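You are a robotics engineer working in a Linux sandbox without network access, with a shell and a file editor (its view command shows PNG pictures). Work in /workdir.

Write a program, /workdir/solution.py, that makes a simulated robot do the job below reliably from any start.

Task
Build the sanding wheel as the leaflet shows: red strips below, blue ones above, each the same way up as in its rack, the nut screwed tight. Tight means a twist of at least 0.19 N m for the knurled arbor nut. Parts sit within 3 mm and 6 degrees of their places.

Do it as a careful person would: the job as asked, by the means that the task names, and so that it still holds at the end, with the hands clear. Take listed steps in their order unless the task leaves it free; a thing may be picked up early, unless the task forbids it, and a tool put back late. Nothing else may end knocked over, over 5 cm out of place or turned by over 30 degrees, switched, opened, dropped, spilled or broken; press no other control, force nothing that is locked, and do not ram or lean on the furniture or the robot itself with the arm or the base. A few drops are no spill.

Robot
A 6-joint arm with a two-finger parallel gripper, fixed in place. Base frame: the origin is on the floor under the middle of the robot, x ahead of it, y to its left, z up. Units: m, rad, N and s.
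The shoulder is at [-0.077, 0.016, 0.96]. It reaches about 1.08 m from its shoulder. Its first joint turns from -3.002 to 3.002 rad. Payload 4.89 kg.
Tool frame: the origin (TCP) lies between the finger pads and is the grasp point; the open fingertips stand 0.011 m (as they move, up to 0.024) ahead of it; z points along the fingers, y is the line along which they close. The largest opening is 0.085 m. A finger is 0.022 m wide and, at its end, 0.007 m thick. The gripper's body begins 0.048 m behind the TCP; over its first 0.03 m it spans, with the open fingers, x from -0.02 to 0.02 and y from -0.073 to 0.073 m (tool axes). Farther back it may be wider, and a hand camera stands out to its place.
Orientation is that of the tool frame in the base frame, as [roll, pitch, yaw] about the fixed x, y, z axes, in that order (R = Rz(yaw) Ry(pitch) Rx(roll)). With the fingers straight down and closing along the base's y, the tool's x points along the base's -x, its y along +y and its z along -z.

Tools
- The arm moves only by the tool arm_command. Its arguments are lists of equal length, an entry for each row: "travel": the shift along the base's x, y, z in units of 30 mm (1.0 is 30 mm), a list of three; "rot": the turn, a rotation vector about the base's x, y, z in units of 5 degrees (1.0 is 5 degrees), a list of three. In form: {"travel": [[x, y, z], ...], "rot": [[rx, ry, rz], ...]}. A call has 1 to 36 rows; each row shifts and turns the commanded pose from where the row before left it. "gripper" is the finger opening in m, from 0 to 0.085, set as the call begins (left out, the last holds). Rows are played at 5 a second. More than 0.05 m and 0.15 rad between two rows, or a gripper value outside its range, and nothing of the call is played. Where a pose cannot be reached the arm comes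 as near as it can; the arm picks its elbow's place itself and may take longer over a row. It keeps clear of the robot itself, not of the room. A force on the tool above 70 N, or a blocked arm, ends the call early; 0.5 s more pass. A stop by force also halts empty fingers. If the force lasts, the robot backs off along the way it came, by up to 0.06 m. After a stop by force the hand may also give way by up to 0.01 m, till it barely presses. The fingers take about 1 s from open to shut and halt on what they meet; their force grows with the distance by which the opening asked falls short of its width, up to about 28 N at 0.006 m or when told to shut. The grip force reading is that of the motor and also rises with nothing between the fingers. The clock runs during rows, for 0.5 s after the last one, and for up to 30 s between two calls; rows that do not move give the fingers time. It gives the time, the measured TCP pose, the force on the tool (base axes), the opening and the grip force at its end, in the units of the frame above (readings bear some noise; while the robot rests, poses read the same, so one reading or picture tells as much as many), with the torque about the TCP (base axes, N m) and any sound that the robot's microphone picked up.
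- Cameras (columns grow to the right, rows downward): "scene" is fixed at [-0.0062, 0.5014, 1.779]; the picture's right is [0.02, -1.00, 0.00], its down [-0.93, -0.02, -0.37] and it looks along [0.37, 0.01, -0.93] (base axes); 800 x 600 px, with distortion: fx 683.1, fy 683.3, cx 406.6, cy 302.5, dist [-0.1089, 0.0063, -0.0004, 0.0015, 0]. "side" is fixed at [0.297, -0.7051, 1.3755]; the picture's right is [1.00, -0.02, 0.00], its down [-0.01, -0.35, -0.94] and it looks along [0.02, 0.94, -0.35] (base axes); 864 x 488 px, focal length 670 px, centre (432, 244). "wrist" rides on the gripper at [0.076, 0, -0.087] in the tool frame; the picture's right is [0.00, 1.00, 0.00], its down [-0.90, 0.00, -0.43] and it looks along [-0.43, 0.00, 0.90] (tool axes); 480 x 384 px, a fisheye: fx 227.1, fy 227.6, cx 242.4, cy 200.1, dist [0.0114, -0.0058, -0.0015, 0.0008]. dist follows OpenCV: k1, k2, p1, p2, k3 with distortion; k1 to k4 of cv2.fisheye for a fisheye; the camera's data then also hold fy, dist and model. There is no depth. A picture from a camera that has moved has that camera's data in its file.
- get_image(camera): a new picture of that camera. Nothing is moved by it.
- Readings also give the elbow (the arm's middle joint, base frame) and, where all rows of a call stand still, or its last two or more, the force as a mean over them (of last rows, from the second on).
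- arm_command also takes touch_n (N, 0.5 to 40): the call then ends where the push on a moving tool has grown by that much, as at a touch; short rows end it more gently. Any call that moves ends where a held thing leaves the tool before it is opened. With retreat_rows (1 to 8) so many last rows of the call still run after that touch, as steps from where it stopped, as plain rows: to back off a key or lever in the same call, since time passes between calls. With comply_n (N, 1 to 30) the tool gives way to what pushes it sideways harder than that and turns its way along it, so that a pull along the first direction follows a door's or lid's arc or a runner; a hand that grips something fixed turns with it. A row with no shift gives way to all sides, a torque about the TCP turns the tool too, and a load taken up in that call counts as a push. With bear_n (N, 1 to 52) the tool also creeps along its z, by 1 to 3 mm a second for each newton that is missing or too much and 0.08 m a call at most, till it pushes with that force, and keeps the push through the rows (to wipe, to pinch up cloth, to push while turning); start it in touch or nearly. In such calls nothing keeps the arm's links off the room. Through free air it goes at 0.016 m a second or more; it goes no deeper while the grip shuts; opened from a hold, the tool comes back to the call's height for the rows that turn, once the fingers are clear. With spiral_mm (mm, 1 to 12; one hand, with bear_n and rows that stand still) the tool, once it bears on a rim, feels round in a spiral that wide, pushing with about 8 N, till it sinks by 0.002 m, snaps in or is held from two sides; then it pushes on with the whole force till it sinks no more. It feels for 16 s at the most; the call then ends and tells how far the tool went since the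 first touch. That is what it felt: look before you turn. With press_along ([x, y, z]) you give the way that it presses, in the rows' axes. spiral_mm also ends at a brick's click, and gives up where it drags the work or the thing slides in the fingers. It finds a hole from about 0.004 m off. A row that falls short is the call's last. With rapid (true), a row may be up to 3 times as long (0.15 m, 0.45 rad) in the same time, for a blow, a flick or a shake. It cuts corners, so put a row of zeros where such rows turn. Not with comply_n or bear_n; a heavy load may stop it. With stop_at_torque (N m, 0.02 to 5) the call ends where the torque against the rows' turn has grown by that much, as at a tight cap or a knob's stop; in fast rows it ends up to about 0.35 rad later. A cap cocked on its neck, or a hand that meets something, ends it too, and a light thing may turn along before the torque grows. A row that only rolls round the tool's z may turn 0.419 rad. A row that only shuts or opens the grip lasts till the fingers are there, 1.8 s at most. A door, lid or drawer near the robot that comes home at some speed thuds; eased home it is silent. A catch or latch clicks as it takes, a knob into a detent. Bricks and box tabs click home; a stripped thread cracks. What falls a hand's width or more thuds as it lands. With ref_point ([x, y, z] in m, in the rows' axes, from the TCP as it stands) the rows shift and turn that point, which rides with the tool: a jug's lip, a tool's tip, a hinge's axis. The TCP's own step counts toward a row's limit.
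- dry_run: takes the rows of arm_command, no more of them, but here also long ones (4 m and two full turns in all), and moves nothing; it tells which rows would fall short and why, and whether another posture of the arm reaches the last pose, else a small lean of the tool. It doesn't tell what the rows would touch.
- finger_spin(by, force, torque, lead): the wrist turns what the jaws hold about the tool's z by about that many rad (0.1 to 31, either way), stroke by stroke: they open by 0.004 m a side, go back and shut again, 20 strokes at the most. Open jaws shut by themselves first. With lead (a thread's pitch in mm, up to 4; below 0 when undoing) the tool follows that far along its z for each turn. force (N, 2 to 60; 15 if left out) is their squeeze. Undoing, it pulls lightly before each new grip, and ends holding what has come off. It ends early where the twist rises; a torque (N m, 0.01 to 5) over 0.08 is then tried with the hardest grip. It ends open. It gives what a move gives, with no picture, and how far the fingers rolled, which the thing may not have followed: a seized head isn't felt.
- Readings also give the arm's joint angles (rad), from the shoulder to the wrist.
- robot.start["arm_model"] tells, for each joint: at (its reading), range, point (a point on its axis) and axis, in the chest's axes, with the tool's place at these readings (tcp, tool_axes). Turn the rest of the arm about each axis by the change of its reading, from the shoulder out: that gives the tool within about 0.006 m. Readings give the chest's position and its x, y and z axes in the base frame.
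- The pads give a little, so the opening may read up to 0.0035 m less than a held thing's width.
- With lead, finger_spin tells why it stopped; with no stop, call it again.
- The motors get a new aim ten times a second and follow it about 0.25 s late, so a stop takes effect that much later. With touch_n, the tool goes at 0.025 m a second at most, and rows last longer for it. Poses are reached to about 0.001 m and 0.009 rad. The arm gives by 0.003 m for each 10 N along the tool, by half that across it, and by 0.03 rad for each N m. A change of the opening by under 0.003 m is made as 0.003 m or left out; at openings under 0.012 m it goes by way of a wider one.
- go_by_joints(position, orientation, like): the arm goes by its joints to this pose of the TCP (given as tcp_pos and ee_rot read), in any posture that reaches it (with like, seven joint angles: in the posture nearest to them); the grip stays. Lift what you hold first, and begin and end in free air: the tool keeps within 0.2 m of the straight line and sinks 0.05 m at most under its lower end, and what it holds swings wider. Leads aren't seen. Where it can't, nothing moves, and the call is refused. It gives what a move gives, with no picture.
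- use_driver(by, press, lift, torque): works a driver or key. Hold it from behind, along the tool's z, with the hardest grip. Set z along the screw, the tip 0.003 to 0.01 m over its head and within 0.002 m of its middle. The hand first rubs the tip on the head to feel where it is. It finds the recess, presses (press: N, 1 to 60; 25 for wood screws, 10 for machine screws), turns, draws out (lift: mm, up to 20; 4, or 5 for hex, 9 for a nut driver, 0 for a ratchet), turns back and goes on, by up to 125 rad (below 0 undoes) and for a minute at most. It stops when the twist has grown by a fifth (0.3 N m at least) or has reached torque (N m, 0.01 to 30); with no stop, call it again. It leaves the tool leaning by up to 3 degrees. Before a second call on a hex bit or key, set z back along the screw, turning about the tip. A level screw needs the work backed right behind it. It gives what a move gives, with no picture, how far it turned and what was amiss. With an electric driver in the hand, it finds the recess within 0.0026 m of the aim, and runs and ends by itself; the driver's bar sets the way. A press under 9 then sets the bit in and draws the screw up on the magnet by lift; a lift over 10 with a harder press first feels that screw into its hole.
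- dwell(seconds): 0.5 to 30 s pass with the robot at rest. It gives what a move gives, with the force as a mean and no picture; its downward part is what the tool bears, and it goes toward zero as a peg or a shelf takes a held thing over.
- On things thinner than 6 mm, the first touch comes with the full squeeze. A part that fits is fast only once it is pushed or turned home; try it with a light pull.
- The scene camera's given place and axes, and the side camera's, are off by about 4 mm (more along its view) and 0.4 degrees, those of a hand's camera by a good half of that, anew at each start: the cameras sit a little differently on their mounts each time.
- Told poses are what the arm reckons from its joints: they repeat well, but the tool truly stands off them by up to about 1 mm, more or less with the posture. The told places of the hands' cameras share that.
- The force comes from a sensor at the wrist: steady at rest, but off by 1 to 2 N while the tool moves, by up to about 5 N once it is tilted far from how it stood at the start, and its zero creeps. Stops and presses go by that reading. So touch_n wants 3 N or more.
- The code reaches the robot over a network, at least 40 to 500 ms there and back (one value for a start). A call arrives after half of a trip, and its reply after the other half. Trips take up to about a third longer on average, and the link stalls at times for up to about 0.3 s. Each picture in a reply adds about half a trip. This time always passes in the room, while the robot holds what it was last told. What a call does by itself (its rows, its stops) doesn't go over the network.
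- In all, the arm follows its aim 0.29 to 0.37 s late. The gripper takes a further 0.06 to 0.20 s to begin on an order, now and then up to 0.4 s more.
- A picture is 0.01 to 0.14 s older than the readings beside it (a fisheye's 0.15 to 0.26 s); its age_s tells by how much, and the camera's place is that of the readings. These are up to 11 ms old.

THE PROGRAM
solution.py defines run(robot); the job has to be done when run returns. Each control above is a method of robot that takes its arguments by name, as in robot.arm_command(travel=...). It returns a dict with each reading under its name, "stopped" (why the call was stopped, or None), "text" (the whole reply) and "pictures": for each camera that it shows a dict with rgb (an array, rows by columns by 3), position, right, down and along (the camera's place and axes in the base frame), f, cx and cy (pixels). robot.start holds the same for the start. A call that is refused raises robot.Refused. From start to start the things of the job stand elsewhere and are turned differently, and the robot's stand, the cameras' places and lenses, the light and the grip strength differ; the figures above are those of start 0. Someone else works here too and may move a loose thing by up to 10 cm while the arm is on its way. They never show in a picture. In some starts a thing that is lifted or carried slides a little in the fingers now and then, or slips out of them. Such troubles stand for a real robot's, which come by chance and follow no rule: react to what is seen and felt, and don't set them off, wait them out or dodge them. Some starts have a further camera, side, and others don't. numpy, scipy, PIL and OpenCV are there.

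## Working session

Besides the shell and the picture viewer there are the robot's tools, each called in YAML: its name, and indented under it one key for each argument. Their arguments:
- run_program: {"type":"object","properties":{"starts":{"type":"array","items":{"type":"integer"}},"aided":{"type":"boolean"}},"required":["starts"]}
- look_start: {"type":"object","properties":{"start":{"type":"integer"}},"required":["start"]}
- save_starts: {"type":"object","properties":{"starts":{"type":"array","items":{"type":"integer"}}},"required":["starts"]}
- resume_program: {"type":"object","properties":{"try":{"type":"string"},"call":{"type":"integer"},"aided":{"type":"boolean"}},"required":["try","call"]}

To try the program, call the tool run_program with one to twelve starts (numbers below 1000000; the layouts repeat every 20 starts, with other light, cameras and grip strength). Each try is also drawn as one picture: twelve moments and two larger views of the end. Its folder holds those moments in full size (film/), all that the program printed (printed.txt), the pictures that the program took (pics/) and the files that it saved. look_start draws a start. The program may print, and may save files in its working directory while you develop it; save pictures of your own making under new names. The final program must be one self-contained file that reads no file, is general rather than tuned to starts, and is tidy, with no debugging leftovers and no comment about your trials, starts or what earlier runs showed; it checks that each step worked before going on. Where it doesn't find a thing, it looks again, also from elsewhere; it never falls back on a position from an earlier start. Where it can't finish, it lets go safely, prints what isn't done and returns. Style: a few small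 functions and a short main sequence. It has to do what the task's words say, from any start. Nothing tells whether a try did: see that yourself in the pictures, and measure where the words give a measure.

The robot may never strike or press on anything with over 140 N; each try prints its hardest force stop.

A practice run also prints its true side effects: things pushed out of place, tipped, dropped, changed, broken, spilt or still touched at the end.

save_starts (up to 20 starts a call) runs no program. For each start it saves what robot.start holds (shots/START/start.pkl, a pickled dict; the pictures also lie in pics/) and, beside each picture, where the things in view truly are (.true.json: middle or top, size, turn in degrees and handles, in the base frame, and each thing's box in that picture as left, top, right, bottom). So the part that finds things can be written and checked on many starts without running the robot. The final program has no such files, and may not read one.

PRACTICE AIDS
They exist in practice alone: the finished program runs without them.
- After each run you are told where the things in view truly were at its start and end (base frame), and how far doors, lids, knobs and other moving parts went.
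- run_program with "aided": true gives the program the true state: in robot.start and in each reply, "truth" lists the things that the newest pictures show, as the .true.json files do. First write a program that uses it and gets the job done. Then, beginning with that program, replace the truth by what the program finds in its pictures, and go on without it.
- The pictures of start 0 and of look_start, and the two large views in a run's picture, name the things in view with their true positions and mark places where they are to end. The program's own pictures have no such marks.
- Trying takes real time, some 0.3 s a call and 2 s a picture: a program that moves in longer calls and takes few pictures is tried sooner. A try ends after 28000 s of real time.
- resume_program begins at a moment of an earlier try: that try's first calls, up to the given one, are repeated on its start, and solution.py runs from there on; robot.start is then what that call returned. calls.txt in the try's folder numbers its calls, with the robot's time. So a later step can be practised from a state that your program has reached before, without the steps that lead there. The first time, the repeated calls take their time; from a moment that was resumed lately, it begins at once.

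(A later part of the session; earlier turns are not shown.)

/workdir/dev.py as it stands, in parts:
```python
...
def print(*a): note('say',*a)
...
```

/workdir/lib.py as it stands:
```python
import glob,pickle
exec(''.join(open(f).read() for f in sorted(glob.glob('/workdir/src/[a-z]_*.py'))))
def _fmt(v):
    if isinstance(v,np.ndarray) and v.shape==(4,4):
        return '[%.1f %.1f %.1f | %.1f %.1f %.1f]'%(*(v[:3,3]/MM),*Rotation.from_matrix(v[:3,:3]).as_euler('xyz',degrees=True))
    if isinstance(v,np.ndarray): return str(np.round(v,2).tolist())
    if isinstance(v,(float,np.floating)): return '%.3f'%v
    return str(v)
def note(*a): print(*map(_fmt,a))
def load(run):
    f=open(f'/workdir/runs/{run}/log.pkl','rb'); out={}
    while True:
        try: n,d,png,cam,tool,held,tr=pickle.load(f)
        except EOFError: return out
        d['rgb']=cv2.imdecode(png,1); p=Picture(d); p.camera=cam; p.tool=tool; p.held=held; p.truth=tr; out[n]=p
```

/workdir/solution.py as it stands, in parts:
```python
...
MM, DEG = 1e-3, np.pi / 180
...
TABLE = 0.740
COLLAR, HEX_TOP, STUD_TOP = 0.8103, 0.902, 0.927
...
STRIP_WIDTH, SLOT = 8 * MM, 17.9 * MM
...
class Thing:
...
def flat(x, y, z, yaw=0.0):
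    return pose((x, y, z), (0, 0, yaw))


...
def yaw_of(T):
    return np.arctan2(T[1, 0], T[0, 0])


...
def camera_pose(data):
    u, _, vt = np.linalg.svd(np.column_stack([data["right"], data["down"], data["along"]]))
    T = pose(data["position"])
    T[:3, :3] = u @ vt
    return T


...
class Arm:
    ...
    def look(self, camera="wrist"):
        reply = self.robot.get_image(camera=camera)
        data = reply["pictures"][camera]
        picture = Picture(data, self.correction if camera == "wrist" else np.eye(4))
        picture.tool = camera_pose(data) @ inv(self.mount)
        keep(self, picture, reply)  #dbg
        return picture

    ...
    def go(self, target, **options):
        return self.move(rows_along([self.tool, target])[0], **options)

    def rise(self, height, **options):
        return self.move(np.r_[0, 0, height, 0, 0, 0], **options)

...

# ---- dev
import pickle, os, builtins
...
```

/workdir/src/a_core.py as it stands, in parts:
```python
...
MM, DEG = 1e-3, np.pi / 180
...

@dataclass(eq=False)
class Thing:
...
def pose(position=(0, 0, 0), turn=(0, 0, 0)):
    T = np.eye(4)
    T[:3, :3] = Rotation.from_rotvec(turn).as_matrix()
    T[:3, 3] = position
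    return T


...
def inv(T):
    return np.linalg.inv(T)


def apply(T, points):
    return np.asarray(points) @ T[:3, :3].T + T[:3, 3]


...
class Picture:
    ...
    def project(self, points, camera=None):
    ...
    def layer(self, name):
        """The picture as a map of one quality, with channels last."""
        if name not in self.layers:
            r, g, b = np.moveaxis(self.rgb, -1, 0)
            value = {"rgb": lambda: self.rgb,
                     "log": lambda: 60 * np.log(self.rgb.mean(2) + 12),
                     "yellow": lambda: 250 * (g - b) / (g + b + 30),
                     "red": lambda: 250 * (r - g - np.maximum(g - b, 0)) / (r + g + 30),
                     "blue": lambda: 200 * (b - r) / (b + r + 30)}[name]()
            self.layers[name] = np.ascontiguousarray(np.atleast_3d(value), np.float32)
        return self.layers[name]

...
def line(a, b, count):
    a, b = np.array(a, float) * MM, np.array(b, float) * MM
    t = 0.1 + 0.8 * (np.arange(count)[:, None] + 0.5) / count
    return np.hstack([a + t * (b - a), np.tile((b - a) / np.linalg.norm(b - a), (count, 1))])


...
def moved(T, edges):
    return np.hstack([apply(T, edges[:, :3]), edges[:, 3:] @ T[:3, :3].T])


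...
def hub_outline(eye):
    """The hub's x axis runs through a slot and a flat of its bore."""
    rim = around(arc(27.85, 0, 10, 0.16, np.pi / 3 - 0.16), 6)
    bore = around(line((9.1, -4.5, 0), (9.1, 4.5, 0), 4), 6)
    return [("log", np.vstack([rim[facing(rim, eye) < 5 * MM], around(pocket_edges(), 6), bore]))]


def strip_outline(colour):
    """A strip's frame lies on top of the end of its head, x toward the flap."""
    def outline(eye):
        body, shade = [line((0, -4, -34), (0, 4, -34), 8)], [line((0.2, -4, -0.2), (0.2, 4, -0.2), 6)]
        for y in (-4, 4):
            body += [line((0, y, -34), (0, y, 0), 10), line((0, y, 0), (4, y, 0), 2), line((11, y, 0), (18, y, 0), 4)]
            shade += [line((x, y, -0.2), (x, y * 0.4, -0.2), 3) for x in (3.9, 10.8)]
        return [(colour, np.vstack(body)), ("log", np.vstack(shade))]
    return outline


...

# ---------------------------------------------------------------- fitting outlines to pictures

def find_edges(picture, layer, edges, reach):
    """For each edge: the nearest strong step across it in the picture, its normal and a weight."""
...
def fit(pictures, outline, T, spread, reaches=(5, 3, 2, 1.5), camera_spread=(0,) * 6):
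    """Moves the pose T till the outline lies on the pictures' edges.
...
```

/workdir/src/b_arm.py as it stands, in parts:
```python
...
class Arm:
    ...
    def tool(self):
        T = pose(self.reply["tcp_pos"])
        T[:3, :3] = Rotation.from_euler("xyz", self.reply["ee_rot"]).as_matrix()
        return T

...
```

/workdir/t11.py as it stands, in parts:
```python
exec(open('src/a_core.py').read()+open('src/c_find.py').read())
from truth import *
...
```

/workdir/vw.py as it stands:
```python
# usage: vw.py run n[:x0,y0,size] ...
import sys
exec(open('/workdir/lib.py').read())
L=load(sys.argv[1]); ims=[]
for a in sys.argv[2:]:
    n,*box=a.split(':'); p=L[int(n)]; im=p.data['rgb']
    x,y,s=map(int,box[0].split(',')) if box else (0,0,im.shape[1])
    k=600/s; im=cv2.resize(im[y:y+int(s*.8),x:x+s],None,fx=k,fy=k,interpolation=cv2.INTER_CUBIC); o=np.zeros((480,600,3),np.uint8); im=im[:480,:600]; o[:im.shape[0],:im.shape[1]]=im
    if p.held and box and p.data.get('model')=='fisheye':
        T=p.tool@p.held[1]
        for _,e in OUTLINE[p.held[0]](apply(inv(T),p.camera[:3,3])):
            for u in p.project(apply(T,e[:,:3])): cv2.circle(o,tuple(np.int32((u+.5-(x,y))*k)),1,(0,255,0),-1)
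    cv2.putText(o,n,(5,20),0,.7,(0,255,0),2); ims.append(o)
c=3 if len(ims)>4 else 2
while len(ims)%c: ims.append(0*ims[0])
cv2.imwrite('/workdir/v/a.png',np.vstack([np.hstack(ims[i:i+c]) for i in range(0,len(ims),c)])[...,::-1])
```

run_program:
  starts: [0]
  aided: true

```text
start 0: the program ran to its end; ended at 280 s after 163 calls; force stops 0; side effects: sander long is still touched; picture: runs/016_start0/film.png
truly, at the start (base frame, m): flange disc middle [0.249, 0.616, 0.744], turned 27.0 degrees; flange disc middle [0.318, 0.532, 0.744], turned 100.0 degrees; flange disc middle [0.37, 0.449, 0.744], turned -15.0 degrees; slotted hub middle [0.112, 0.631, 0.758], turned -23.0 degrees; long sanding strip middle [0.276, 0.728, 0.763], turned 45.0 degrees; long sanding strip middle [0.303, 0.702, 0.763], turned 45.0 degrees; long sanding strip middle [0.33, 0.675, 0.763], turned 45.0 degrees; long sanding strip middle [0.356, 0.648, 0.763], turned 45.0 degrees; long sanding strip middle [0.383, 0.621, 0.763], turned 45.0 degrees; long sanding strip middle [0.41, 0.594, 0.763], turned 45.0 degrees; slotted hub middle [0.462, 0.24, 0.758], turned -13.0 degrees; short sanding strip middle [0.521, 0.459, 0.763], turned 43.0 degrees; short sanding strip middle [0.547, 0.431, 0.763], turned 43.0 degrees; short sanding strip middle [0.573, 0.404, 0.763], turned 43.0 degrees; short sanding strip middle [0.599, 0.376, 0.763], turned 43.0 degrees; short sanding strip middle [0.625, 0.349, 0.763], turned 43.0 degrees
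truly, at the end (base frame, m): flange disc middle [0.249, 0.616, 0.744], turned 27.0 degrees; flange disc middle [0.318, 0.532, 0.744], turned 100.0 degrees; flange disc middle [0.446, 0.502, 0.814], turned 120.0 degrees; slotted hub middle [0.112, 0.631, 0.758], turned -23.0 degrees; long sanding strip middle [0.276, 0.728, 0.763], turned 45.0 degrees; long sanding strip middle [0.303, 0.701, 0.763], turned 45.0 degrees; long sanding strip middle [0.362, 0.477, 0.877], turned -162.0 degrees; long sanding strip middle [0.487, 0.514, 0.835], turned 17.0 degrees; long sanding strip middle [0.436, 0.46, 0.835], turned -103.0 degrees; long sanding strip middle [0.477, 0.472, 0.835], turned -43.0 degrees; slotted hub middle [0.446, 0.502, 0.836], turned 17.0 degrees; short sanding strip middle [0.395, 0.34, 0.757], turned 46.0 degrees; short sanding strip middle [0.547, 0.431, 0.763], turned 43.0 degrees; short sanding strip middle [0.573, 0.404, 0.763], turned 43.0 degrees; short sanding strip middle [0.599, 0.376, 0.763], turned 43.0 degrees; short sanding strip middle [0.625, 0.349, 0.763], turned 43.0 degrees
  280 p37 TROUBLE a red strip did not go into its slot
```

```bash
cd /workdir && sed -n '/STEP 2/,$p' runs/016_start0/notes.txt | cut -c1-150 | sed 's/stopped in row \([0-9]*\):.*\[\]/stop \1/'
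```

```text
  125 p21 STEP 2 red
  129 p21 take red [0.0, 0.0]
  129 p22 refit red 0.724 [-1.2 5.0 0.0 | 0.0 0.0 0.1]
  137 p23 held red 0.948 [0.1 -0.1 0.0 | -0.3 0.1 -0.1]
  144 p24 held red 0.879 [0.2 0.1 -0.4 | 0.5 -1.3 -0.4]
  144 p24 hub 0.716 [-0.2 -0.3 0.0 | 0.0 0.0 0.3]
  147 p24 aim 0 [0.06, 0.28, -34.81]
  149 p24 entry [-0.1 0.2 30.2 | -0.0 -0.7 -0.2]
  152 p24 lower red [-0.1 0.6 -0.8 | -0.0 -0.5 -0.1]
  156 p24 STEP 3 red
  162 p24 take red [0.0, 0.0]
  162 p25 refit red 0.845 [-0.9 4.8 0.0 | 0.0 0.0 1.1]
  169 p26 held red 0.931 [0.1 -0.6 0.0 | 0.0 0.4 0.0]
  177 p27 held red 0.776 [0.5 0.0 -0.7 | -0.1 -0.6 1.6]
  177 p27 hub 0.775 [-0.2 -0.1 0.0 | 0.0 0.0 0.2]
  180 p27 aim 0 [-0.28, 0.13, -34.76]
  183 p27 entry [-0.4 -0.2 30.2 | 0.2 -0.4 -0.1]
  186 p27 lower red [-0.5 -0.1 -1.2 | 0.2 -0.3 -0.1]
  189 p27 STEP 4 red
  196 p27 take red [0.0, 0.0]
  196 p28 refit red 0.724 [-1.1 4.8 0.0 | 0.0 0.0 1.6]
  204 p29 held red 0.862 [0.1 -0.2 -0.0 | -0.5 -0.3 -0.4]
  208 p30 held red 0.759 [0.5 0.2 -0.4 | 0.2 -0.6 -0.9]
  208 p30 hub 0.750 [-0.4 -0.0 0.0 | 0.0 0.0 0.5]
  211 p30 aim 0 [0.29, -0.12, -34.51]
  214 p30 entry [0.9 0.2 30.1 | -0.1 0.3 0.3]
  216 p30   reply stop 9 F [-1.2, 0.2, 1.6] w 0.008
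  216 p30 lower red [1.0 0.4 -0.6 | 0.0 0.3 0.3]
  219 p30 STEP 5 red
  224 p30 take red [0.0, 0.0]
  224 p31 refit red 0.724 [-1.5 5.1 0.0 | 0.0 0.0 -0.4]
  232 p32 held red 0.810 [0.2 -1.0 0.3 | -0.1 -0.6 -0.4]
  239 p33 held red 0.534 [1.2 -0.3 0.4 | -0.2 1.4 -0.8]
  239 p33 hub 0.775 [-0.1 -0.3 0.0 | 0.0 0.0 1.5]
  242 p33 aim 0 [-0.02, 0.46, -34.45]
  244 p33   reply stop 7 F [-1.3, -0.5, 1.0] w 0.008
  244 p33 entry [-0.5 0.1 35.0 | -0.3 -0.0 0.4]
  247 p34 held red 0.603 [0.4 -0.1 -0.0 | 0.2 0.6 0.0]
  247 p34 hub 0.814 [-0.0 -0.4 0.0 | 0.0 0.0 1.7]
  250 p34 aim 0.600 [0.61, 0.51, -34.81]
  252 p34   reply stop 5 F [-1.1, -0.3, 1.2] w 0.008
  252 p34 entry [0.9 0.7 36.0 | -0.3 0.2 0.4]
  255 p35 held red 0.638 [0.5 0.3 -0.2 | -0.2 0.8 -0.8]
  255 p35 hub 0.804 [0.3 -0.5 0.0 | 0.0 0.0 1.6]
  258 p35 aim -0.600 [-0.32, 0.17, -34.93]
  260 p35   reply stop 6 F [-1.1, 0.1, 1.6] w 0.008
  260 p35 entry [-0.5 -0.2 34.5 | -0.1 0.2 0.1]
  263 p36 held red 0.603 [0.2 -0.0 -0.3 | -0.3 -0.0 -0.5]
  263 p36 hub 0.789 [-0.0 -0.5 0.0 | 0.0 0.0 1.8]
  267 p36 aim 1.200 [1.17, -0.33, -34.32]
  269 p36   reply stop 6 F [-1.0, -0.3, 1.2] w 0.008
  269 p36 entry [1.6 -0.3 35.4 | 0.2 -0.1 0.3]
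  272 p37 held red 0.655 [0.1 0.1 -0.3 | -0.2 -0.1 -0.3]
  272 p37 hub 0.794 [0.2 -0.4 0.0 | 0.0 0.0 1.8]
  275 p37 aim -1.200 [-1.29, -0.34, -34.38]
  277 p37   reply stop 6 F [-1.5, -0.5, 1.2] w 0.008
  277 p37 entry [-1.4 -0.6 34.7 | 0.5 0.4 -0.0]
  280 p37 TROUBLE a red strip did not go into its slot
```

```bash
cd /workdir && python3 vw.py 016_start0 24:192,170,100 27:192,170,100 30:192,170,100 32:192,170,100 33:192,170,100 37:192,170,100
```

```text
(no output)
```

View /workdir/v/a.png

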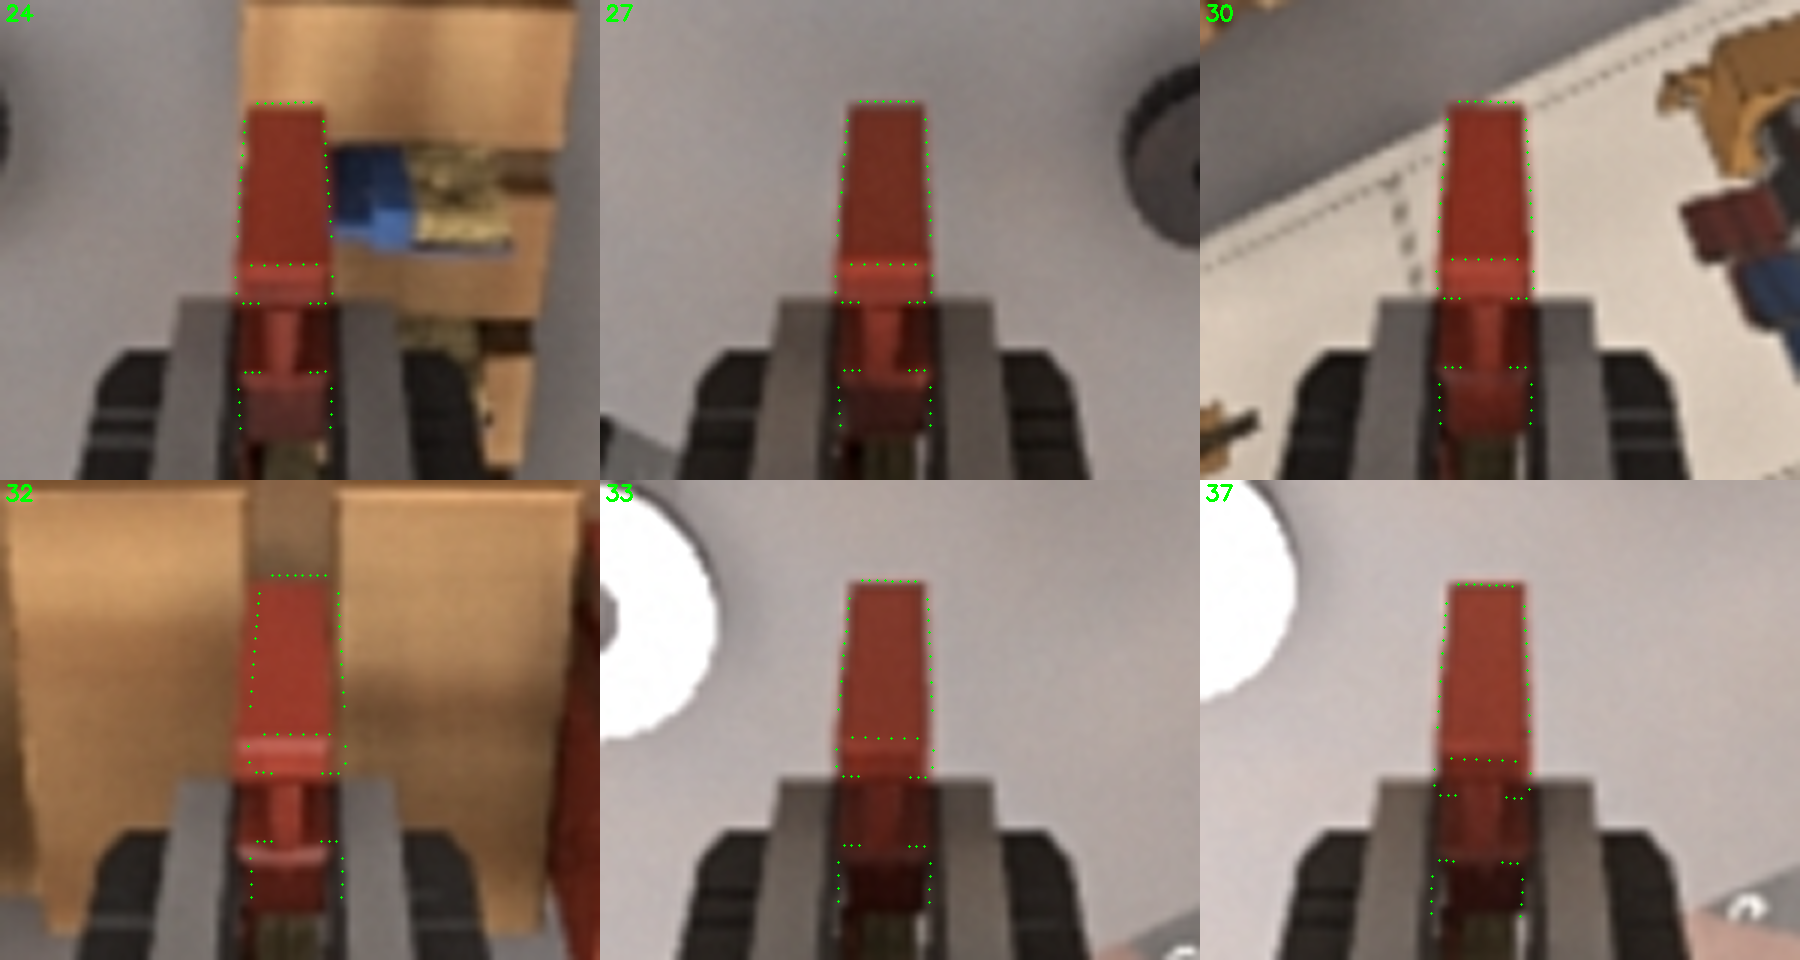

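```bash
cd /workdir && cat > t17.py <<'E'
exec(open('lib.py').read())
def offs(p,T,lay,e,reach=3):
    e=moved(T,e); f,n,w=find_edges(p,lay,e,reach); d=((f-p.project(e[:,:3]))*n).sum(1); return '%5.2f(%.2f,%.1f)'%(np.median(d),np.std(d),w.mean())
for run,groups in (('016_start0',[(23,24),(26,27),(29,30),(32,33,34,35,36,37)]),('015_start0',[(19,20)]),('016_start0',[(15,16,17)])):
    L=load(run)
    for g in groups:
        g=[n for n in g if L[n].held and L[n].held[0] in('red','blue')]
        kind,H=L[g[0]].held; note('held',H)
        for n in g:
            p=L[n]; T=p.tool@H
            print(n,kind,'foot',offs(p,T,kind,line((0,-4,-34),(0,4,-34),8)),'back',offs(p,T,kind,line((18,-1.5,0),(18,1.5,0),6)),'top',offs(p,T,'log',line((.2,-4,-.2),(.2,4,-.2),6),2),
              'L',offs(p,T,kind,line((0,-4,-34),(0,-4,0),10)),'R',offs(p,T,kind,line((0,4,-34),(0,4,0),10)))
E
python3 t17.py
```

```text
held [23.3 -0.4 6.5 | 179.7 0.1 179.8]
23 red foot  0.02(0.20,1.0) back  0.06(0.04,1.0) top  0.04(0.06,0.9) L  0.26(0.31,1.0) R  0.28(0.15,1.0)
24 red foot  1.31(0.16,1.0) back  0.08(0.13,1.0) top  0.05(0.05,0.6) L -0.29(0.23,1.0) R -0.82(0.90,1.0)
held [23.1 -0.0 7.1 | 180.0 -0.0 179.9]
26 red foot -0.20(0.13,1.0) back -0.84(0.25,1.0) top -0.50(0.08,0.5) L  1.08(0.16,1.0) R  0.79(0.25,1.0)
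27 red foot  0.62(0.07,1.0) back -0.33(0.17,1.0) top -0.49(0.03,0.6) L  0.51(0.16,1.0) R  1.61(0.17,1.0)
held [23.5 -0.2 6.9 | -179.8 0.1 179.8]
29 red foot  0.37(0.10,1.0) back -0.04(0.06,1.0) top -0.13(0.04,0.6) L  0.81(0.22,1.0) R  0.53(0.17,1.0)
30 red foot  1.43(0.21,1.0) back  0.33(0.20,1.0) top -0.09(0.06,0.5) L -0.04(0.22,1.0) R  1.54(0.07,1.0)
held [23.7 0.5 7.5 | -179.8 -0.1 -179.8]
32 red foot  0.96(0.11,1.0) back  0.46(0.09,1.0) top  0.54(0.04,0.6) L  1.95(0.24,1.0) R  1.59(0.12,1.0)
33 red foot  1.56(0.14,0.9) back  0.38(0.13,1.0) top  0.81(0.54,0.0) L  1.29(0.24,1.0) R  2.78(0.17,1.0)
34 red foot  1.57(0.12,0.9) back  0.43(0.09,1.0) top  0.71(0.14,0.1) L  1.46(0.24,1.0) R  2.79(0.17,1.0)
35 red foot  1.53(0.16,0.9) back  0.37(0.17,1.0) top  0.75(0.09,0.1) L  1.32(0.20,1.0) R  2.83(0.18,1.0)
36 red foot  1.59(0.09,0.9) back  0.13(0.15,1.0) top  0.82(0.08,0.1) L  1.33(0.20,1.0) R  2.78(0.16,1.0)
37 red foot  1.60(0.06,0.9) back  0.17(0.32,1.0) top  0.78(0.17,0.1) L  1.44(0.19,1.0) R  2.78(0.16,1.0)
held [23.6 0.5 5.9 | -179.7 0.0 180.0]
19 blue foot  0.07(0.08,1.0) back -0.08(0.05,1.0) top -0.14(0.04,0.7) L  1.94(0.40,1.0) R  2.24(0.28,1.0)
20 blue foot  1.23(0.02,0.9) back -0.15(0.07,1.0) top -0.13(0.04,0.8) L  1.56(0.21,1.0) R  2.62(0.08,1.0)
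held [24.1 0.6 5.9 | 180.0 0.2 -180.0]
16 blue foot  0.38(0.06,1.0) back -0.19(0.10,1.0) top -0.37(0.04,0.6) L  2.30(0.57,1.0) R  1.60(0.27,1.0)
17 blue foot  0.72(0.04,1.0) back -0.37(0.08,1.0) top -0.42(0.04,0.5) L  1.89(0.28,1.0) R  2.60(0.14,1.0)
```

```bash
cd /workdir && cat > t17.py <<'E'
exec(open('lib.py').read())
def offs(p,T,lay,e,reach=2):
    e=moved(T,e); f,n,w=find_edges(p,lay,e,reach); d=((f-p.project(e[:,:3]))*n).sum(1); return np.median(d)
for run,groups in (('016_start0',[(23,24),(26,27),(29,30),(32,33,37)]),('015_start0',[(19,20)]),('016_start0',[(15,16,17)])):
    L=load(run)
    for g in groups:
        g=[n for n in g if L[n].held and L[n].held[0] in('red','blue')]
        kind,H=L[g[0]].held; H=H.copy(); H[1,3]=-.7*MM
        for n in g:
            p=L[n]; T=p.tool@H; s=f'{n} {kind:4}'
            x=p.rgb/255
            p.layers['lin']=np.ascontiguousarray(x**2.2*255,np.float32); p.layers['sq']=np.ascontiguousarray(x**1.5*255,np.float32)
            for lay in (kind,'rgb','sq','lin'):
                l,r=offs(p,T,lay,line((0,-4,-34),(0,-4,0),10)),offs(p,T,lay,line((0,4,-34),(0,4,0),10))
                s+=' | foot %5.2f back %5.2f mid %5.2f wide %5.2f'%(offs(p,T,lay,line((0,-4,-34),(0,4,-34),8)),offs(p,T,lay,line((18,-1.5,0),(18,1.5,0),6)),(l+r)/2,l-r)
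            print(s)
E
python3 t17.py
```

```text
23 red  | foot  0.02 back  0.07 mid -0.21 wide -0.01 | foot -0.04 back  0.17 mid -0.08 wide  0.60 | foot -0.08 back  0.42 mid -0.09 wide  0.68 | foot -0.07 back  0.62 mid -0.63 wide -0.20
24 red  | foot  1.29 back  0.11 mid -0.71 wide -0.10 | foot  0.49 back  0.03 mid -0.43 wide  0.01 | foot  0.34 back -0.02 mid -0.35 wide  0.01 | foot  0.20 back -0.11 mid -0.23 wide -0.04
26 red  | foot -0.22 back -0.48 mid -0.22 wide  0.28 | foot -0.08 back -0.39 mid  0.04 wide  0.23 | foot -0.12 back -0.43 mid  0.19 wide  0.04 | foot -0.00 back -0.98 mid  0.37 wide  0.10
27 red  | foot  0.66 back -0.31 mid -0.14 wide -1.10 | foot  0.06 back -0.97 mid -0.05 wide -0.45 | foot -0.01 back -0.94 mid -0.10 wide -0.24 | foot -0.08 back  0.64 mid -0.08 wide -0.08
29 red  | foot  0.39 back -0.07 mid -0.19 wide  0.28 | foot  0.46 back -0.19 mid -0.27 wide  1.33 | foot  0.44 back -0.14 mid  0.14 wide  0.56 | foot  0.50 back -0.22 mid  0.53 wide -0.15
30 red  | foot  1.45 back  0.38 mid -0.11 wide -1.60 | foot  0.69 back  0.15 mid  0.01 wide -0.58 | foot  0.60 back  0.23 mid -0.01 wide -0.39 | foot  0.52 back  0.21 mid -0.10 wide -0.07
32 red  | foot  0.97 back  0.47 mid -0.41 wide  0.34 | foot  1.04 back  0.54 mid -0.45 wide  1.18 | foot  1.16 back  0.60 mid  0.07 wide  0.13 | foot  1.32 back  0.75 mid  0.32 wide  0.00
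33 red  | foot  1.57 back  0.42 mid -0.16 wide -1.43 | foot  1.17 back  0.55 mid  0.01 wide -0.54 | foot  1.10 back  0.64 mid -0.01 wide -0.38 | foot  1.06 back  0.75 mid -0.07 wide -0.13
37 red  | foot  1.58 back  0.55 mid -0.10 wide -1.33 | foot  1.18 back  0.54 mid  0.01 wide -0.57 | foot  1.11 back  0.63 mid -0.01 wide -0.40 | foot  1.07 back  0.77 mid -0.07 wide -0.16
19 blue | foot  0.08 back  0.01 mid -0.15 wide -0.32 | foot  0.05 back  0.12 mid -0.33 wide  0.32 | foot  0.13 back  0.18 mid -0.39 wide  0.40 | foot  0.21 back  0.21 mid -0.58 wide  0.70
20 blue | foot  1.22 back -0.22 mid -0.09 wide -1.05 | foot  0.45 back -0.02 mid -0.03 wide -0.39 | foot  0.30 back  0.05 mid -0.08 wide -0.18 | foot  0.13 back  0.12 mid -0.22 wide  0.17
16 blue | foot  0.38 back -0.04 mid -0.50 wide  0.77 | foot  0.44 back -0.28 mid -0.27 wide  0.38 | foot  0.42 back -0.47 mid -0.24 wide  0.24 | foot  0.40 back -0.81 mid -0.23 wide  0.01
17 blue | foot  0.70 back -0.36 mid -0.17 wide -0.82 | foot  0.42 back -0.39 mid -0.18 wide -0.32 | foot  0.39 back -0.42 mid -0.23 wide -0.15 | foot  0.31 back -0.65 mid -0.32 wide  0.21
```

```bash
cd /workdir && cp solution.py old016.py && python3 - <<'E'
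s=open('src/a_core.py').read()
a=s.index('def strip_outline('); b=s.index('# ---------------------------------------------------------------- fitting outlines')
s=s[:a]+'''def strip_outline(colour, layer):
    """A strip's frame lies on top of the end of its head, x toward the flap."""
    face = np.vstack([line((0, -4, -34), (0, 4, -34), 10)] + [line((0, y, -34), (0, y, 0), 10) for y in (-4, 4)])
    spine = np.vstack([line((18, -1.5, 0), (18, 1.5, 0), 8)] + [line((11, y, 0), (18, y, 0), 3) for y in (-4, 4)])
    return lambda eye: [(layer, face), (colour, spine)]


OUTLINE = {"disc": disc_outline, "hub": hub_outline, "nut": nut_outline,
           "red": strip_outline("red", "red"), "blue": strip_outline("blue", "blue")}


'''+s[b:]
s=s.replace('''                     "log": lambda''','''                     "linear": lambda: 400 * (self.rgb / 255) ** 2.2,
                     "log": lambda''')
open('src/a_core.py','w').write(s)
E
cat > t18.py <<'E'
exec(open('lib.py').read())
import types
old={}; src=open('old016.py').read().split('# ---- dev')[0]; exec(src.replace('@dataclass(eq=False)',''),old)
L=load('016_start0'); foot=np.array([0,0,-34.5*MM])
for g,aims,ent in (((23,24),[.06],[-.1+.42]),((26,27),[-.28],[-.4+.24]),((29,30),[.29],[.9-.18]),((32,33,34,35,36,37),[-.02,.61,-.32,1.17,-1.29],[-.5,.9-.12,-.5-.12,1.6+.06,-1.4-.24])):
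    kind,H=L[g[0]].held; H=pose((H[0,3],0,H[2,3]),(0,np.pi,0))
    for k,n in enumerate(g):
        p=L[n]
        To=old['fit']([p],old['OUTLINE'][kind],p.tool@p.held[1],(1,1,1,1,2,2))[0]
        T,s1,_=fit([p],OUTLINE[kind],p.tool@H,(1,1,1,0,2,0))
        T,s,_=fit([p],strip_outline(kind,'linear'),T,(1,1,1,0,2,0),(1.5,1.5)); H=inv(p.tool)@T
        d=apply(inv(To)@T,foot)/MM
        note(n,s1,s,H,'foot',apply(H,foot)/MM,'d',d[0],*(['aim',aims[k-1]+d[0],'entry',ent[k-1]+d[0]] if k else []))
E
python3 t18.py
```

```text
23 0.932 0.886 [23.1 -0.4 6.6 | 180.0 -0.2 180.0] foot [23.27, -0.45, 41.14] d 0.021
24 0.841 0.977 [23.1 -0.6 6.7 | 180.0 0.1 180.0] foot [23.05, -0.61, 41.23] d -0.772 aim -0.712 entry -0.452
26 0.932 0.909 [23.3 -0.9 7.4 | -180.0 0.5 -180.0] foot [22.95, -0.89, 41.88] d 0.269
27 0.818 0.886 [22.8 -0.7 7.8 | -180.0 -0.0 -180.0] foot [22.8, -0.65, 42.3] d -0.469 aim -0.749 entry -0.629
29 0.977 0.795 [23.6 -0.8 7.2 | 180.0 0.9 180.0] foot [23.02, -0.85, 41.71] d 0.182
30 0.773 1.000 [23.2 -0.6 7.1 | 180.0 0.3 180.0] foot [23.03, -0.56, 41.59] d -0.647 aim -0.357 entry 0.073
32 0.932 0.932 [23.8 -0.8 7.4 | -180.0 1.6 -180.0] foot [22.88, -0.8, 41.85] d 0.370
33 0.705 0.864 [23.6 -0.6 7.7 | -180.0 1.1 -180.0] foot [22.93, -0.59, 42.15] d 0.029 aim 0.009 entry -0.471
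34 0.727 0.909 [23.3 -0.6 8.0 | -180.0 0.9 -180.0] foot [22.77, -0.6, 42.52] d 0.199 aim 0.809 entry 0.979
35 0.727 0.932 [23.1 -0.6 8.3 | -180.0 0.7 -180.0] foot [22.66, -0.57, 42.83] d 0.315 aim -0.005 entry -0.305
36 0.682 0.886 [22.9 -0.6 8.7 | -180.0 0.7 -180.0] foot [22.49, -0.61, 43.23] d 0.284 aim 1.454 entry 1.944
37 0.727 0.886 [22.4 -0.6 8.7 | -180.0 -0.1 -180.0] foot [22.48, -0.62, 43.23] d 0.153 aim -1.137 entry -1.487
```

```bash
cd /workdir && grep -n "" runs/016_start0/calls.txt | sed -n '116,136p' | cut -c1-140; grep -E "arbor|placed" runs/016_start0/notes.txt; cat exp_head.py | head -30
```

```text
116:116 208.0 s get_image
117:117 209.6 s arm_command
118:118 211.0 s arm_command
119:119 213.7 s arm_command
120:120 216.1 s arm_command
121:121 217.8 s arm_command
122:122 219.4 s arm_command
123:123 219.7 s dry_run
124:124 223.7 s arm_command
125:125 223.8 s get_image
126:126 225.3 s arm_command
127:127 228.2 s arm_command
128:128 230.2 s arm_command
129:129 231.7 s arm_command
130:130 231.8 s get_image
131:131 232.1 s dry_run
132:132 238.6 s arm_command
133:133 238.8 s get_image
134:134 240.4 s arm_command
135:135 241.8 s arm_command
136:136 243.9 s arm_command
   26 p7 arbor 0.916 [444.9 501.3 740.0 | 0.0 0.0 -45.1] [1.3 0.4 -4.5 | -0.3 0.1 0.0]
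   75 p14 placed 0.711 [-0.0 -0.2 -1.2 | 0.0 0.0 0.0]
  125 p21 placed 0.770 [0.2 0.3 -0.7 | 0.0 0.0 0.1]
def run(robot):
    arm=Arm.__new__(Arm); arm.robot,arm.reply=robot,robot.start
    A=flat(0.44493211,0.5011884,TABLE,-45.11*DEG); ax=A[:2,3]
    arm.correction=pose(np.array([1.5225,.376,-4.370])*MM,(-6.706e-3,2.719e-3,0.88e-3))
    arm.mount=np.array([[-5.91356085e-05, -9.01582692e-01, -4.32606802e-01,7.64743900e-02],[ 9.99999944e-01,  8.94040472e-05, -3.23020226e-04,-4.81063517e-04],[ 3.29906244e-04, -4.32606797e-01,  9.01582636e-01,-8.65227499e-02],[0,0,0,1]])
    def to(T,**k):
        ok=arm.follow(sweep(arm.tool,T),**k)
        if not ok: show(arm,'FAIL')
        if np.linalg.norm(arm.tool[:3,3]-T[:3,3])>0.0012 or np.linalg.norm(turn_between(arm.tool,T))>.01: arm.go(T)
    def up(z=1.0): arm.shift([0,0,z-arm.tool[2,3]])
```

```bash
cd /workdir && cat > mkexp.py <<'E'
# usage: mkexp.py RUN n body.py  -> solution.py with arm state from picture n of RUN
import sys
exec(open('/workdir/lib.py').read())
L=load(sys.argv[1]); p=L[int(sys.argv[2])]; C=camera_pose(p.data)
lit=lambda T:'np.array(%s)'%np.round(T,8).tolist()
line_=[l for l in open(f'runs/{sys.argv[1]}/notes.txt') if ' arbor ' in l][0].replace('[',' ').replace(']',' ').replace('|',' ').split()
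x,y,yaw=float(line_[4]),float(line_[5]),float(line_[9])
head=f'''
def resumed(robot):
    arm=Arm.__new__(Arm); arm.robot,arm.reply=robot,robot.start
    arm.mount={lit(inv(p.tool)@C)}; arm.correction={lit(inv(C)@p.camera)}
    arm.held={'None' if not p.held else 'Thing(%r,%s)'%(p.held[0],lit(p.held[1]))}
    return arm, flat({x}*MM,{y}*MM,TABLE,{yaw}*DEG)
'''
src=''.join(open(f).read() for f in sorted(glob.glob('/workdir/src/[a-z]_*.py')))
open('solution.py','w').write(src+open('dev.py').read()+head+open(sys.argv[3]).read())
E
cat > e1.py <<'E'
def run(robot):
    arm,A=resumed(robot); arm.rise(0)
    foot=np.array([0,0,-34.5*MM]); H=arm.held.pose
    H=pose((H[0,3],0,7.5*MM),(0,np.pi,0)); hub=flat(*A[:2,3],COLLAR+.044,17*DEG)
    def see():
        nonlocal H
        p=arm.look()
        T,s1,_=fit([p],OUTLINE['red'],p.tool@H,(1,1,.1,0,2,0))
        T,s,_=fit([p],strip_outline('red','linear'),T,(1,1,.1,0,2,0),(1.5,1.5)); H=inv(p.tool)@T
        T,seen,_=fit([p],hub_outline,hub,(1,1,0,0,0,4)); note('see',s,H,apply(H,foot)/MM,seen,inv(hub)@T); return T
    beside=arm.tool
    T=see(); tg=T@flat(0,0,-1.5*MM,np.pi)@flat(SLOT,0,0); res=[]
    for y in (0,-1,1):
        for x in (-.6,.4,-1.6,-.6,-.1,-1.1):
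            arm.go(tg@flat(x*MM,y*MM,.038)@inv(H)); a=inv(tg)@arm.tool@H
            ok=arm.rise(-.007,step=.001,touch_n=4); b=inv(tg)@arm.tool@H
            res.append('%5.1f %5.1f -> %5.1f %5.1f z %.1f yaw %.1f %s'%(*apply(a,foot)[:2]/MM,*apply(b,foot)[:2]/MM,b[2,3]/MM,yaw_of(b)/DEG,ok))
            arm.rise(.038-b[2,3],step=.004)
        arm.go(beside); see()
    note('res','\n'+'\n'.join(res))
E
python3 mkexp.py 016_start0 33 e1.py
```

```text
(no output)
```

resume_program:
  try: "016_start0"
  call: 132
  aided: true

```text
start 0: the program ran to its end; ended at 333 s after 62 calls; force stops 0; side effects: sander long is still touched; picture: runs/017_start0/film.png
truly, at the start (base frame, m): flange disc middle [0.249, 0.616, 0.744], turned 27.0 degrees; flange disc middle [0.318, 0.532, 0.744], turned 100.0 degrees; flange disc middle [0.37, 0.449, 0.744], turned -15.0 degrees; slotted hub middle [0.112, 0.631, 0.758], turned -23.0 degrees; long sanding strip middle [0.276, 0.728, 0.763], turned 45.0 degrees; long sanding strip middle [0.303, 0.702, 0.763], turned 45.0 degrees; long sanding strip middle [0.33, 0.675, 0.763], turned 45.0 degrees; long sanding strip middle [0.356, 0.648, 0.763], turned 45.0 degrees; long sanding strip middle [0.383, 0.621, 0.763], turned 45.0 degrees; long sanding strip middle [0.41, 0.594, 0.763], turned 45.0 degrees; slotted hub middle [0.462, 0.24, 0.758], turned -13.0 degrees; short sanding strip middle [0.521, 0.459, 0.763], turned 43.0 degrees; short sanding strip middle [0.547, 0.431, 0.763], turned 43.0 degrees; short sanding strip middle [0.573, 0.404, 0.763], turned 43.0 degrees; short sanding strip middle [0.599, 0.376, 0.763], turned 43.0 degrees; short sanding strip middle [0.625, 0.349, 0.763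], turned 43.0 degrees
truly, at the end (base frame, m): flange disc middle [0.249, 0.616, 0.744], turned 27.0 degrees; flange disc middle [0.318, 0.532, 0.744], turned 100.0 degrees; flange disc middle [0.446, 0.502, 0.814], turned 121.0 degrees; slotted hub middle [0.112, 0.631, 0.758], turned -23.0 degrees; long sanding strip middle [0.276, 0.728, 0.763], turned 45.0 degrees; long sanding strip middle [0.303, 0.701, 0.763], turned 45.0 degrees; long sanding strip middle [0.361, 0.479, 0.875], turned -165.0 degrees; long sanding strip middle [0.486, 0.515, 0.835], turned 18.0 degrees; long sanding strip middle [0.437, 0.46, 0.835], turned -102.0 degrees; long sanding strip middle [0.477, 0.473, 0.835], turned -42.0 degrees; slotted hub middle [0.445, 0.502, 0.836], turned 18.0 degrees; short sanding strip middle [0.395, 0.34, 0.757], turned 46.0 degrees; short sanding strip middle [0.547, 0.431, 0.763], turned 43.0 degrees; short sanding strip middle [0.573, 0.404, 0.763], turned 43.0 degrees; short sanding strip middle [0.599, 0.376, 0.763], turned 43.0 degrees; short sanding strip middle [0.625, 0.349, 0.763], turned 43.0 degrees
```

```bash
cd /workdir && grep -v reply runs/017_start0/notes.txt | cut -c1-170
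```

```text
  240 p1 see 0.909 [23.7 -0.6 7.5 | -180.0 1.2 -180.0] [22.99, -0.59, 42.0] 0.784 [-0.3 -0.4 0.0 | 0.0 0.0 -0.7]
  272 p2 see 0.909 [23.9 -0.6 7.5 | 180.0 1.5 180.0] [22.98, -0.6, 42.01] 0.760 [-0.5 0.1 0.0 | 0.0 0.0 0.7]
  304 p3 see 0.909 [24.0 -0.6 7.5 | 180.0 1.7 180.0] [22.97, -0.6, 42.02] 0.775 [-0.0 -0.3 0.0 | 0.0 0.0 -0.8]
  333 p4 see 0.909 [24.0 -0.6 7.5 | 180.0 1.7 180.0] [22.98, -0.6, 42.02] 0.799 [-0.3 -0.3 0.0 | 0.0 0.0 0.9]
  333 p4 res 
 -0.4   1.0 ->  -0.0   1.1 z 35.6 yaw 0.2 False
  0.5  -0.8 ->   0.5  -0.9 z 35.4 yaw 0.2 False
 -1.2   0.0 ->  -1.5  -0.5 z 31.7 yaw 0.2 True
 -0.2   0.2 ->  -0.8  -0.3 z 33.4 yaw 0.2 False
  0.5  -0.3 ->  -0.3  -0.5 z 34.9 yaw 0.2 False
 -1.3  -0.3 ->  -1.5  -0.5 z 31.3 yaw 0.2 True
  0.0  -1.8 ->  -0.3  -1.9 z 34.8 yaw 0.3 False
 -0.3  -1.4 ->  -0.4  -1.8 z 34.6 yaw -0.2 False
 -1.4  -1.6 ->  -1.1  -1.3 z 34.0 yaw -0.2 False
 -0.4  -1.6 ->  -0.6  -1.7 z 31.3 yaw -0.2 True
 -0.3  -0.6 ->  -0.6  -0.8 z 31.4 yaw -0.2 True
 -1.8  -1.2 ->  -1.9  -1.0 z 31.7 yaw -0.2 True
 -1.0   1.1 ->  -1.4   0.1 z 34.7 yaw 0.1 False
  0.2   0.8 ->  -0.0   1.0 z 35.1 yaw 0.1 False
 -1.1   1.2 ->  -1.0   0.7 z 34.7 yaw 0.1 False
 -0.6   1.4 ->  -0.6   1.0 z 34.5 yaw 0.1 False
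  0.1   0.7 ->   0.1   1.0 z 35.5 yaw 0.1 False
 -0.9   1.2 ->  -0.7   0.5 z 34.4 yaw 0.2 False
```

```bash
cd /workdir && cat > t19.py <<'E'
exec(open('lib.py').read())
L=load('016_start0'); hub=flat(.4449,.5013,COLLAR+.044,17*DEG); ims=[]
for n in (24,27,30,33):
    p=L[n]; T,s,_=fit([p],hub_outline,hub,(1,1,0,0,0,4)); note(n,s,T)
    u=p.project(T[:3,3]); x,y=int(u[0])-60,int(u[1])-50; k=7
    im=(255*(p.rgb[y:y+110,x:x+120]/160).clip(0,1)**.6).astype(np.uint8)
    im=cv2.resize(im,None,fx=k,fy=k,interpolation=cv2.INTER_CUBIC)
    for l,e in hub_outline(apply(inv(T),p.camera[:3,3])):
        for u in p.project(apply(T,e[:,:3])): cv2.circle(im,tuple(np.int32((u+.5-(x,y))*k)),1,(0,255,0),-1)
    ims.append(im)
cv2.imwrite('v/a.png',np.vstack([np.hstack(ims[:2]),np.hstack(ims[2:])])[...,::-1])
E
python3 t19.py
```

```text
24 0.721 [444.5 501.2 854.3 | 0.0 0.0 15.2]
27 0.779 [444.6 501.3 854.3 | 0.0 0.0 15.1]
30 0.765 [444.6 501.5 854.3 | 0.0 0.0 15.4]
33 0.779 [444.6 501.1 854.3 | 0.0 0.0 16.4]
```

View /workdir/v/a.png

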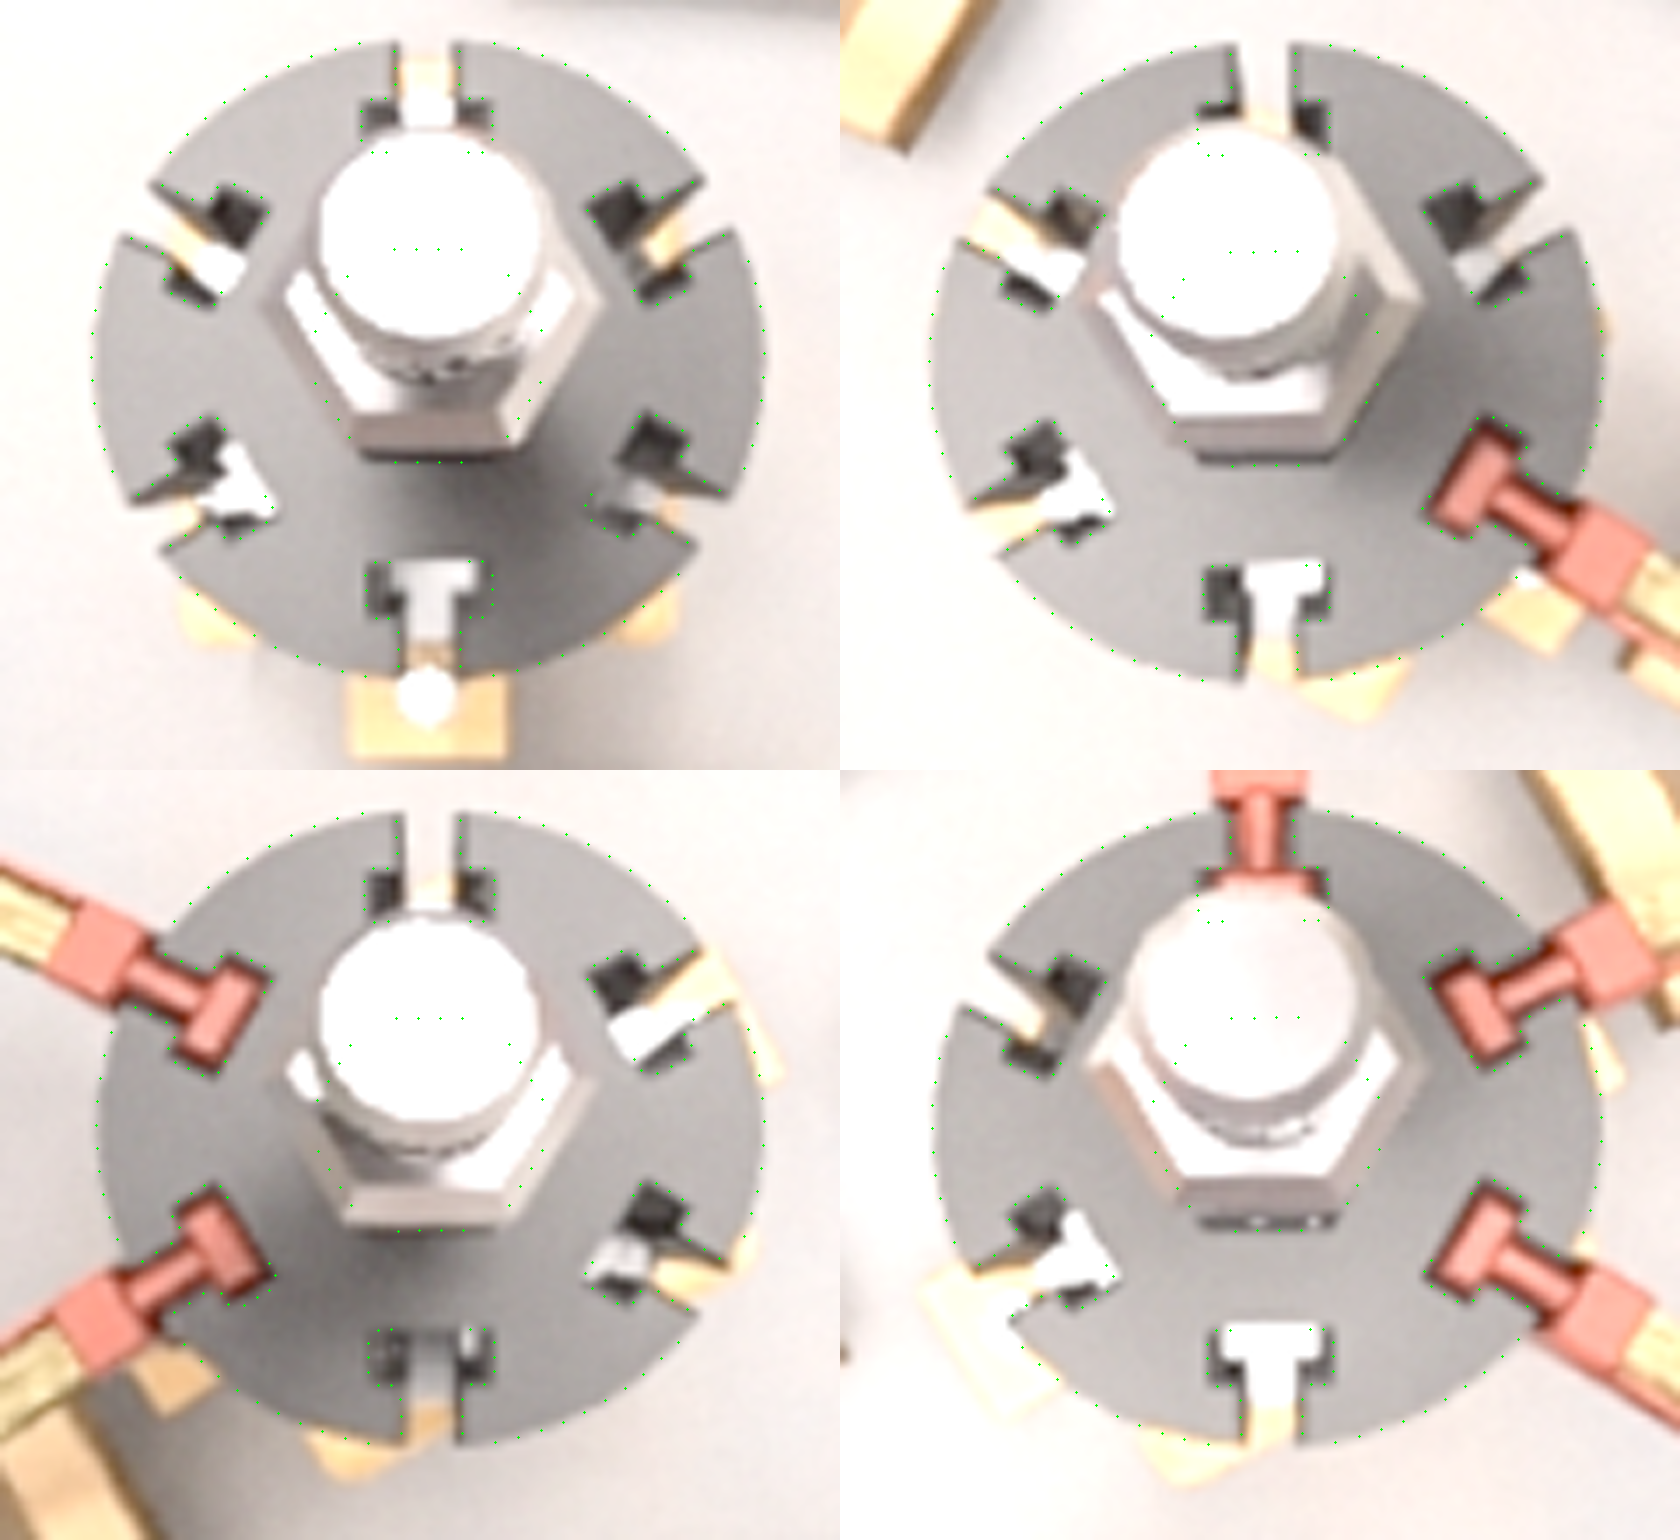

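```bash
cd /workdir && cat > e1.py <<'E'
def run(robot):
    arm,A=resumed(robot); arm.rise(0)
    foot=np.array([0,0,-34.5*MM]); H=pose((23.7*MM,-.6*MM,7.5*MM),(0,np.pi,0))@pose(turn=(0,0,0)); hub=flat(*A[:2,3],COLLAR+.044,17*DEG+np.pi)
    def see():
        nonlocal H
        p=arm.look()
        T,s1,_=fit([p],OUTLINE['red'],p.tool@H,(1,1,.1,0,2,0))
        T,s,_=fit([p],strip_outline('red','linear'),T,(1,1,.1,0,2,0),(1.5,1.5)); H=inv(p.tool)@T
        T2,seen,_=fit([p],hub_outline,hub,(1,1,0,0,0,4)); T3,seen,_=fit([p],hub_outline,hub,(1,1,3,0,0,4)); note('see',s,apply(H,foot)/MM,apply(inv(hub)@T,foot)/MM,seen,inv(hub)@T2,inv(hub)@T3,arm.reply['ft_force']); return T2
    T=see(); tg=T@flat(0,0,-1.5*MM)@flat(SLOT,0,0); res=[]
    for x in (70,30,15,0):
        arm.go(tg@flat(x*MM,0,.040)@inv(H)); arm.rise(0); see()
    arm.look('side')
    arm.go(tg@flat(-1.3*MM,-.9*MM,.038)@inv(H)); arm.rise(-.007,step=.001,touch_n=4); see()
    arm.rise(-.012,step=.003,touch_n=8); see(); arm.rise(-.016,step=.003,touch_n=8); see()
E
python3 mkexp.py 016_start0 33 e1.py
```

```text
(no output)
```

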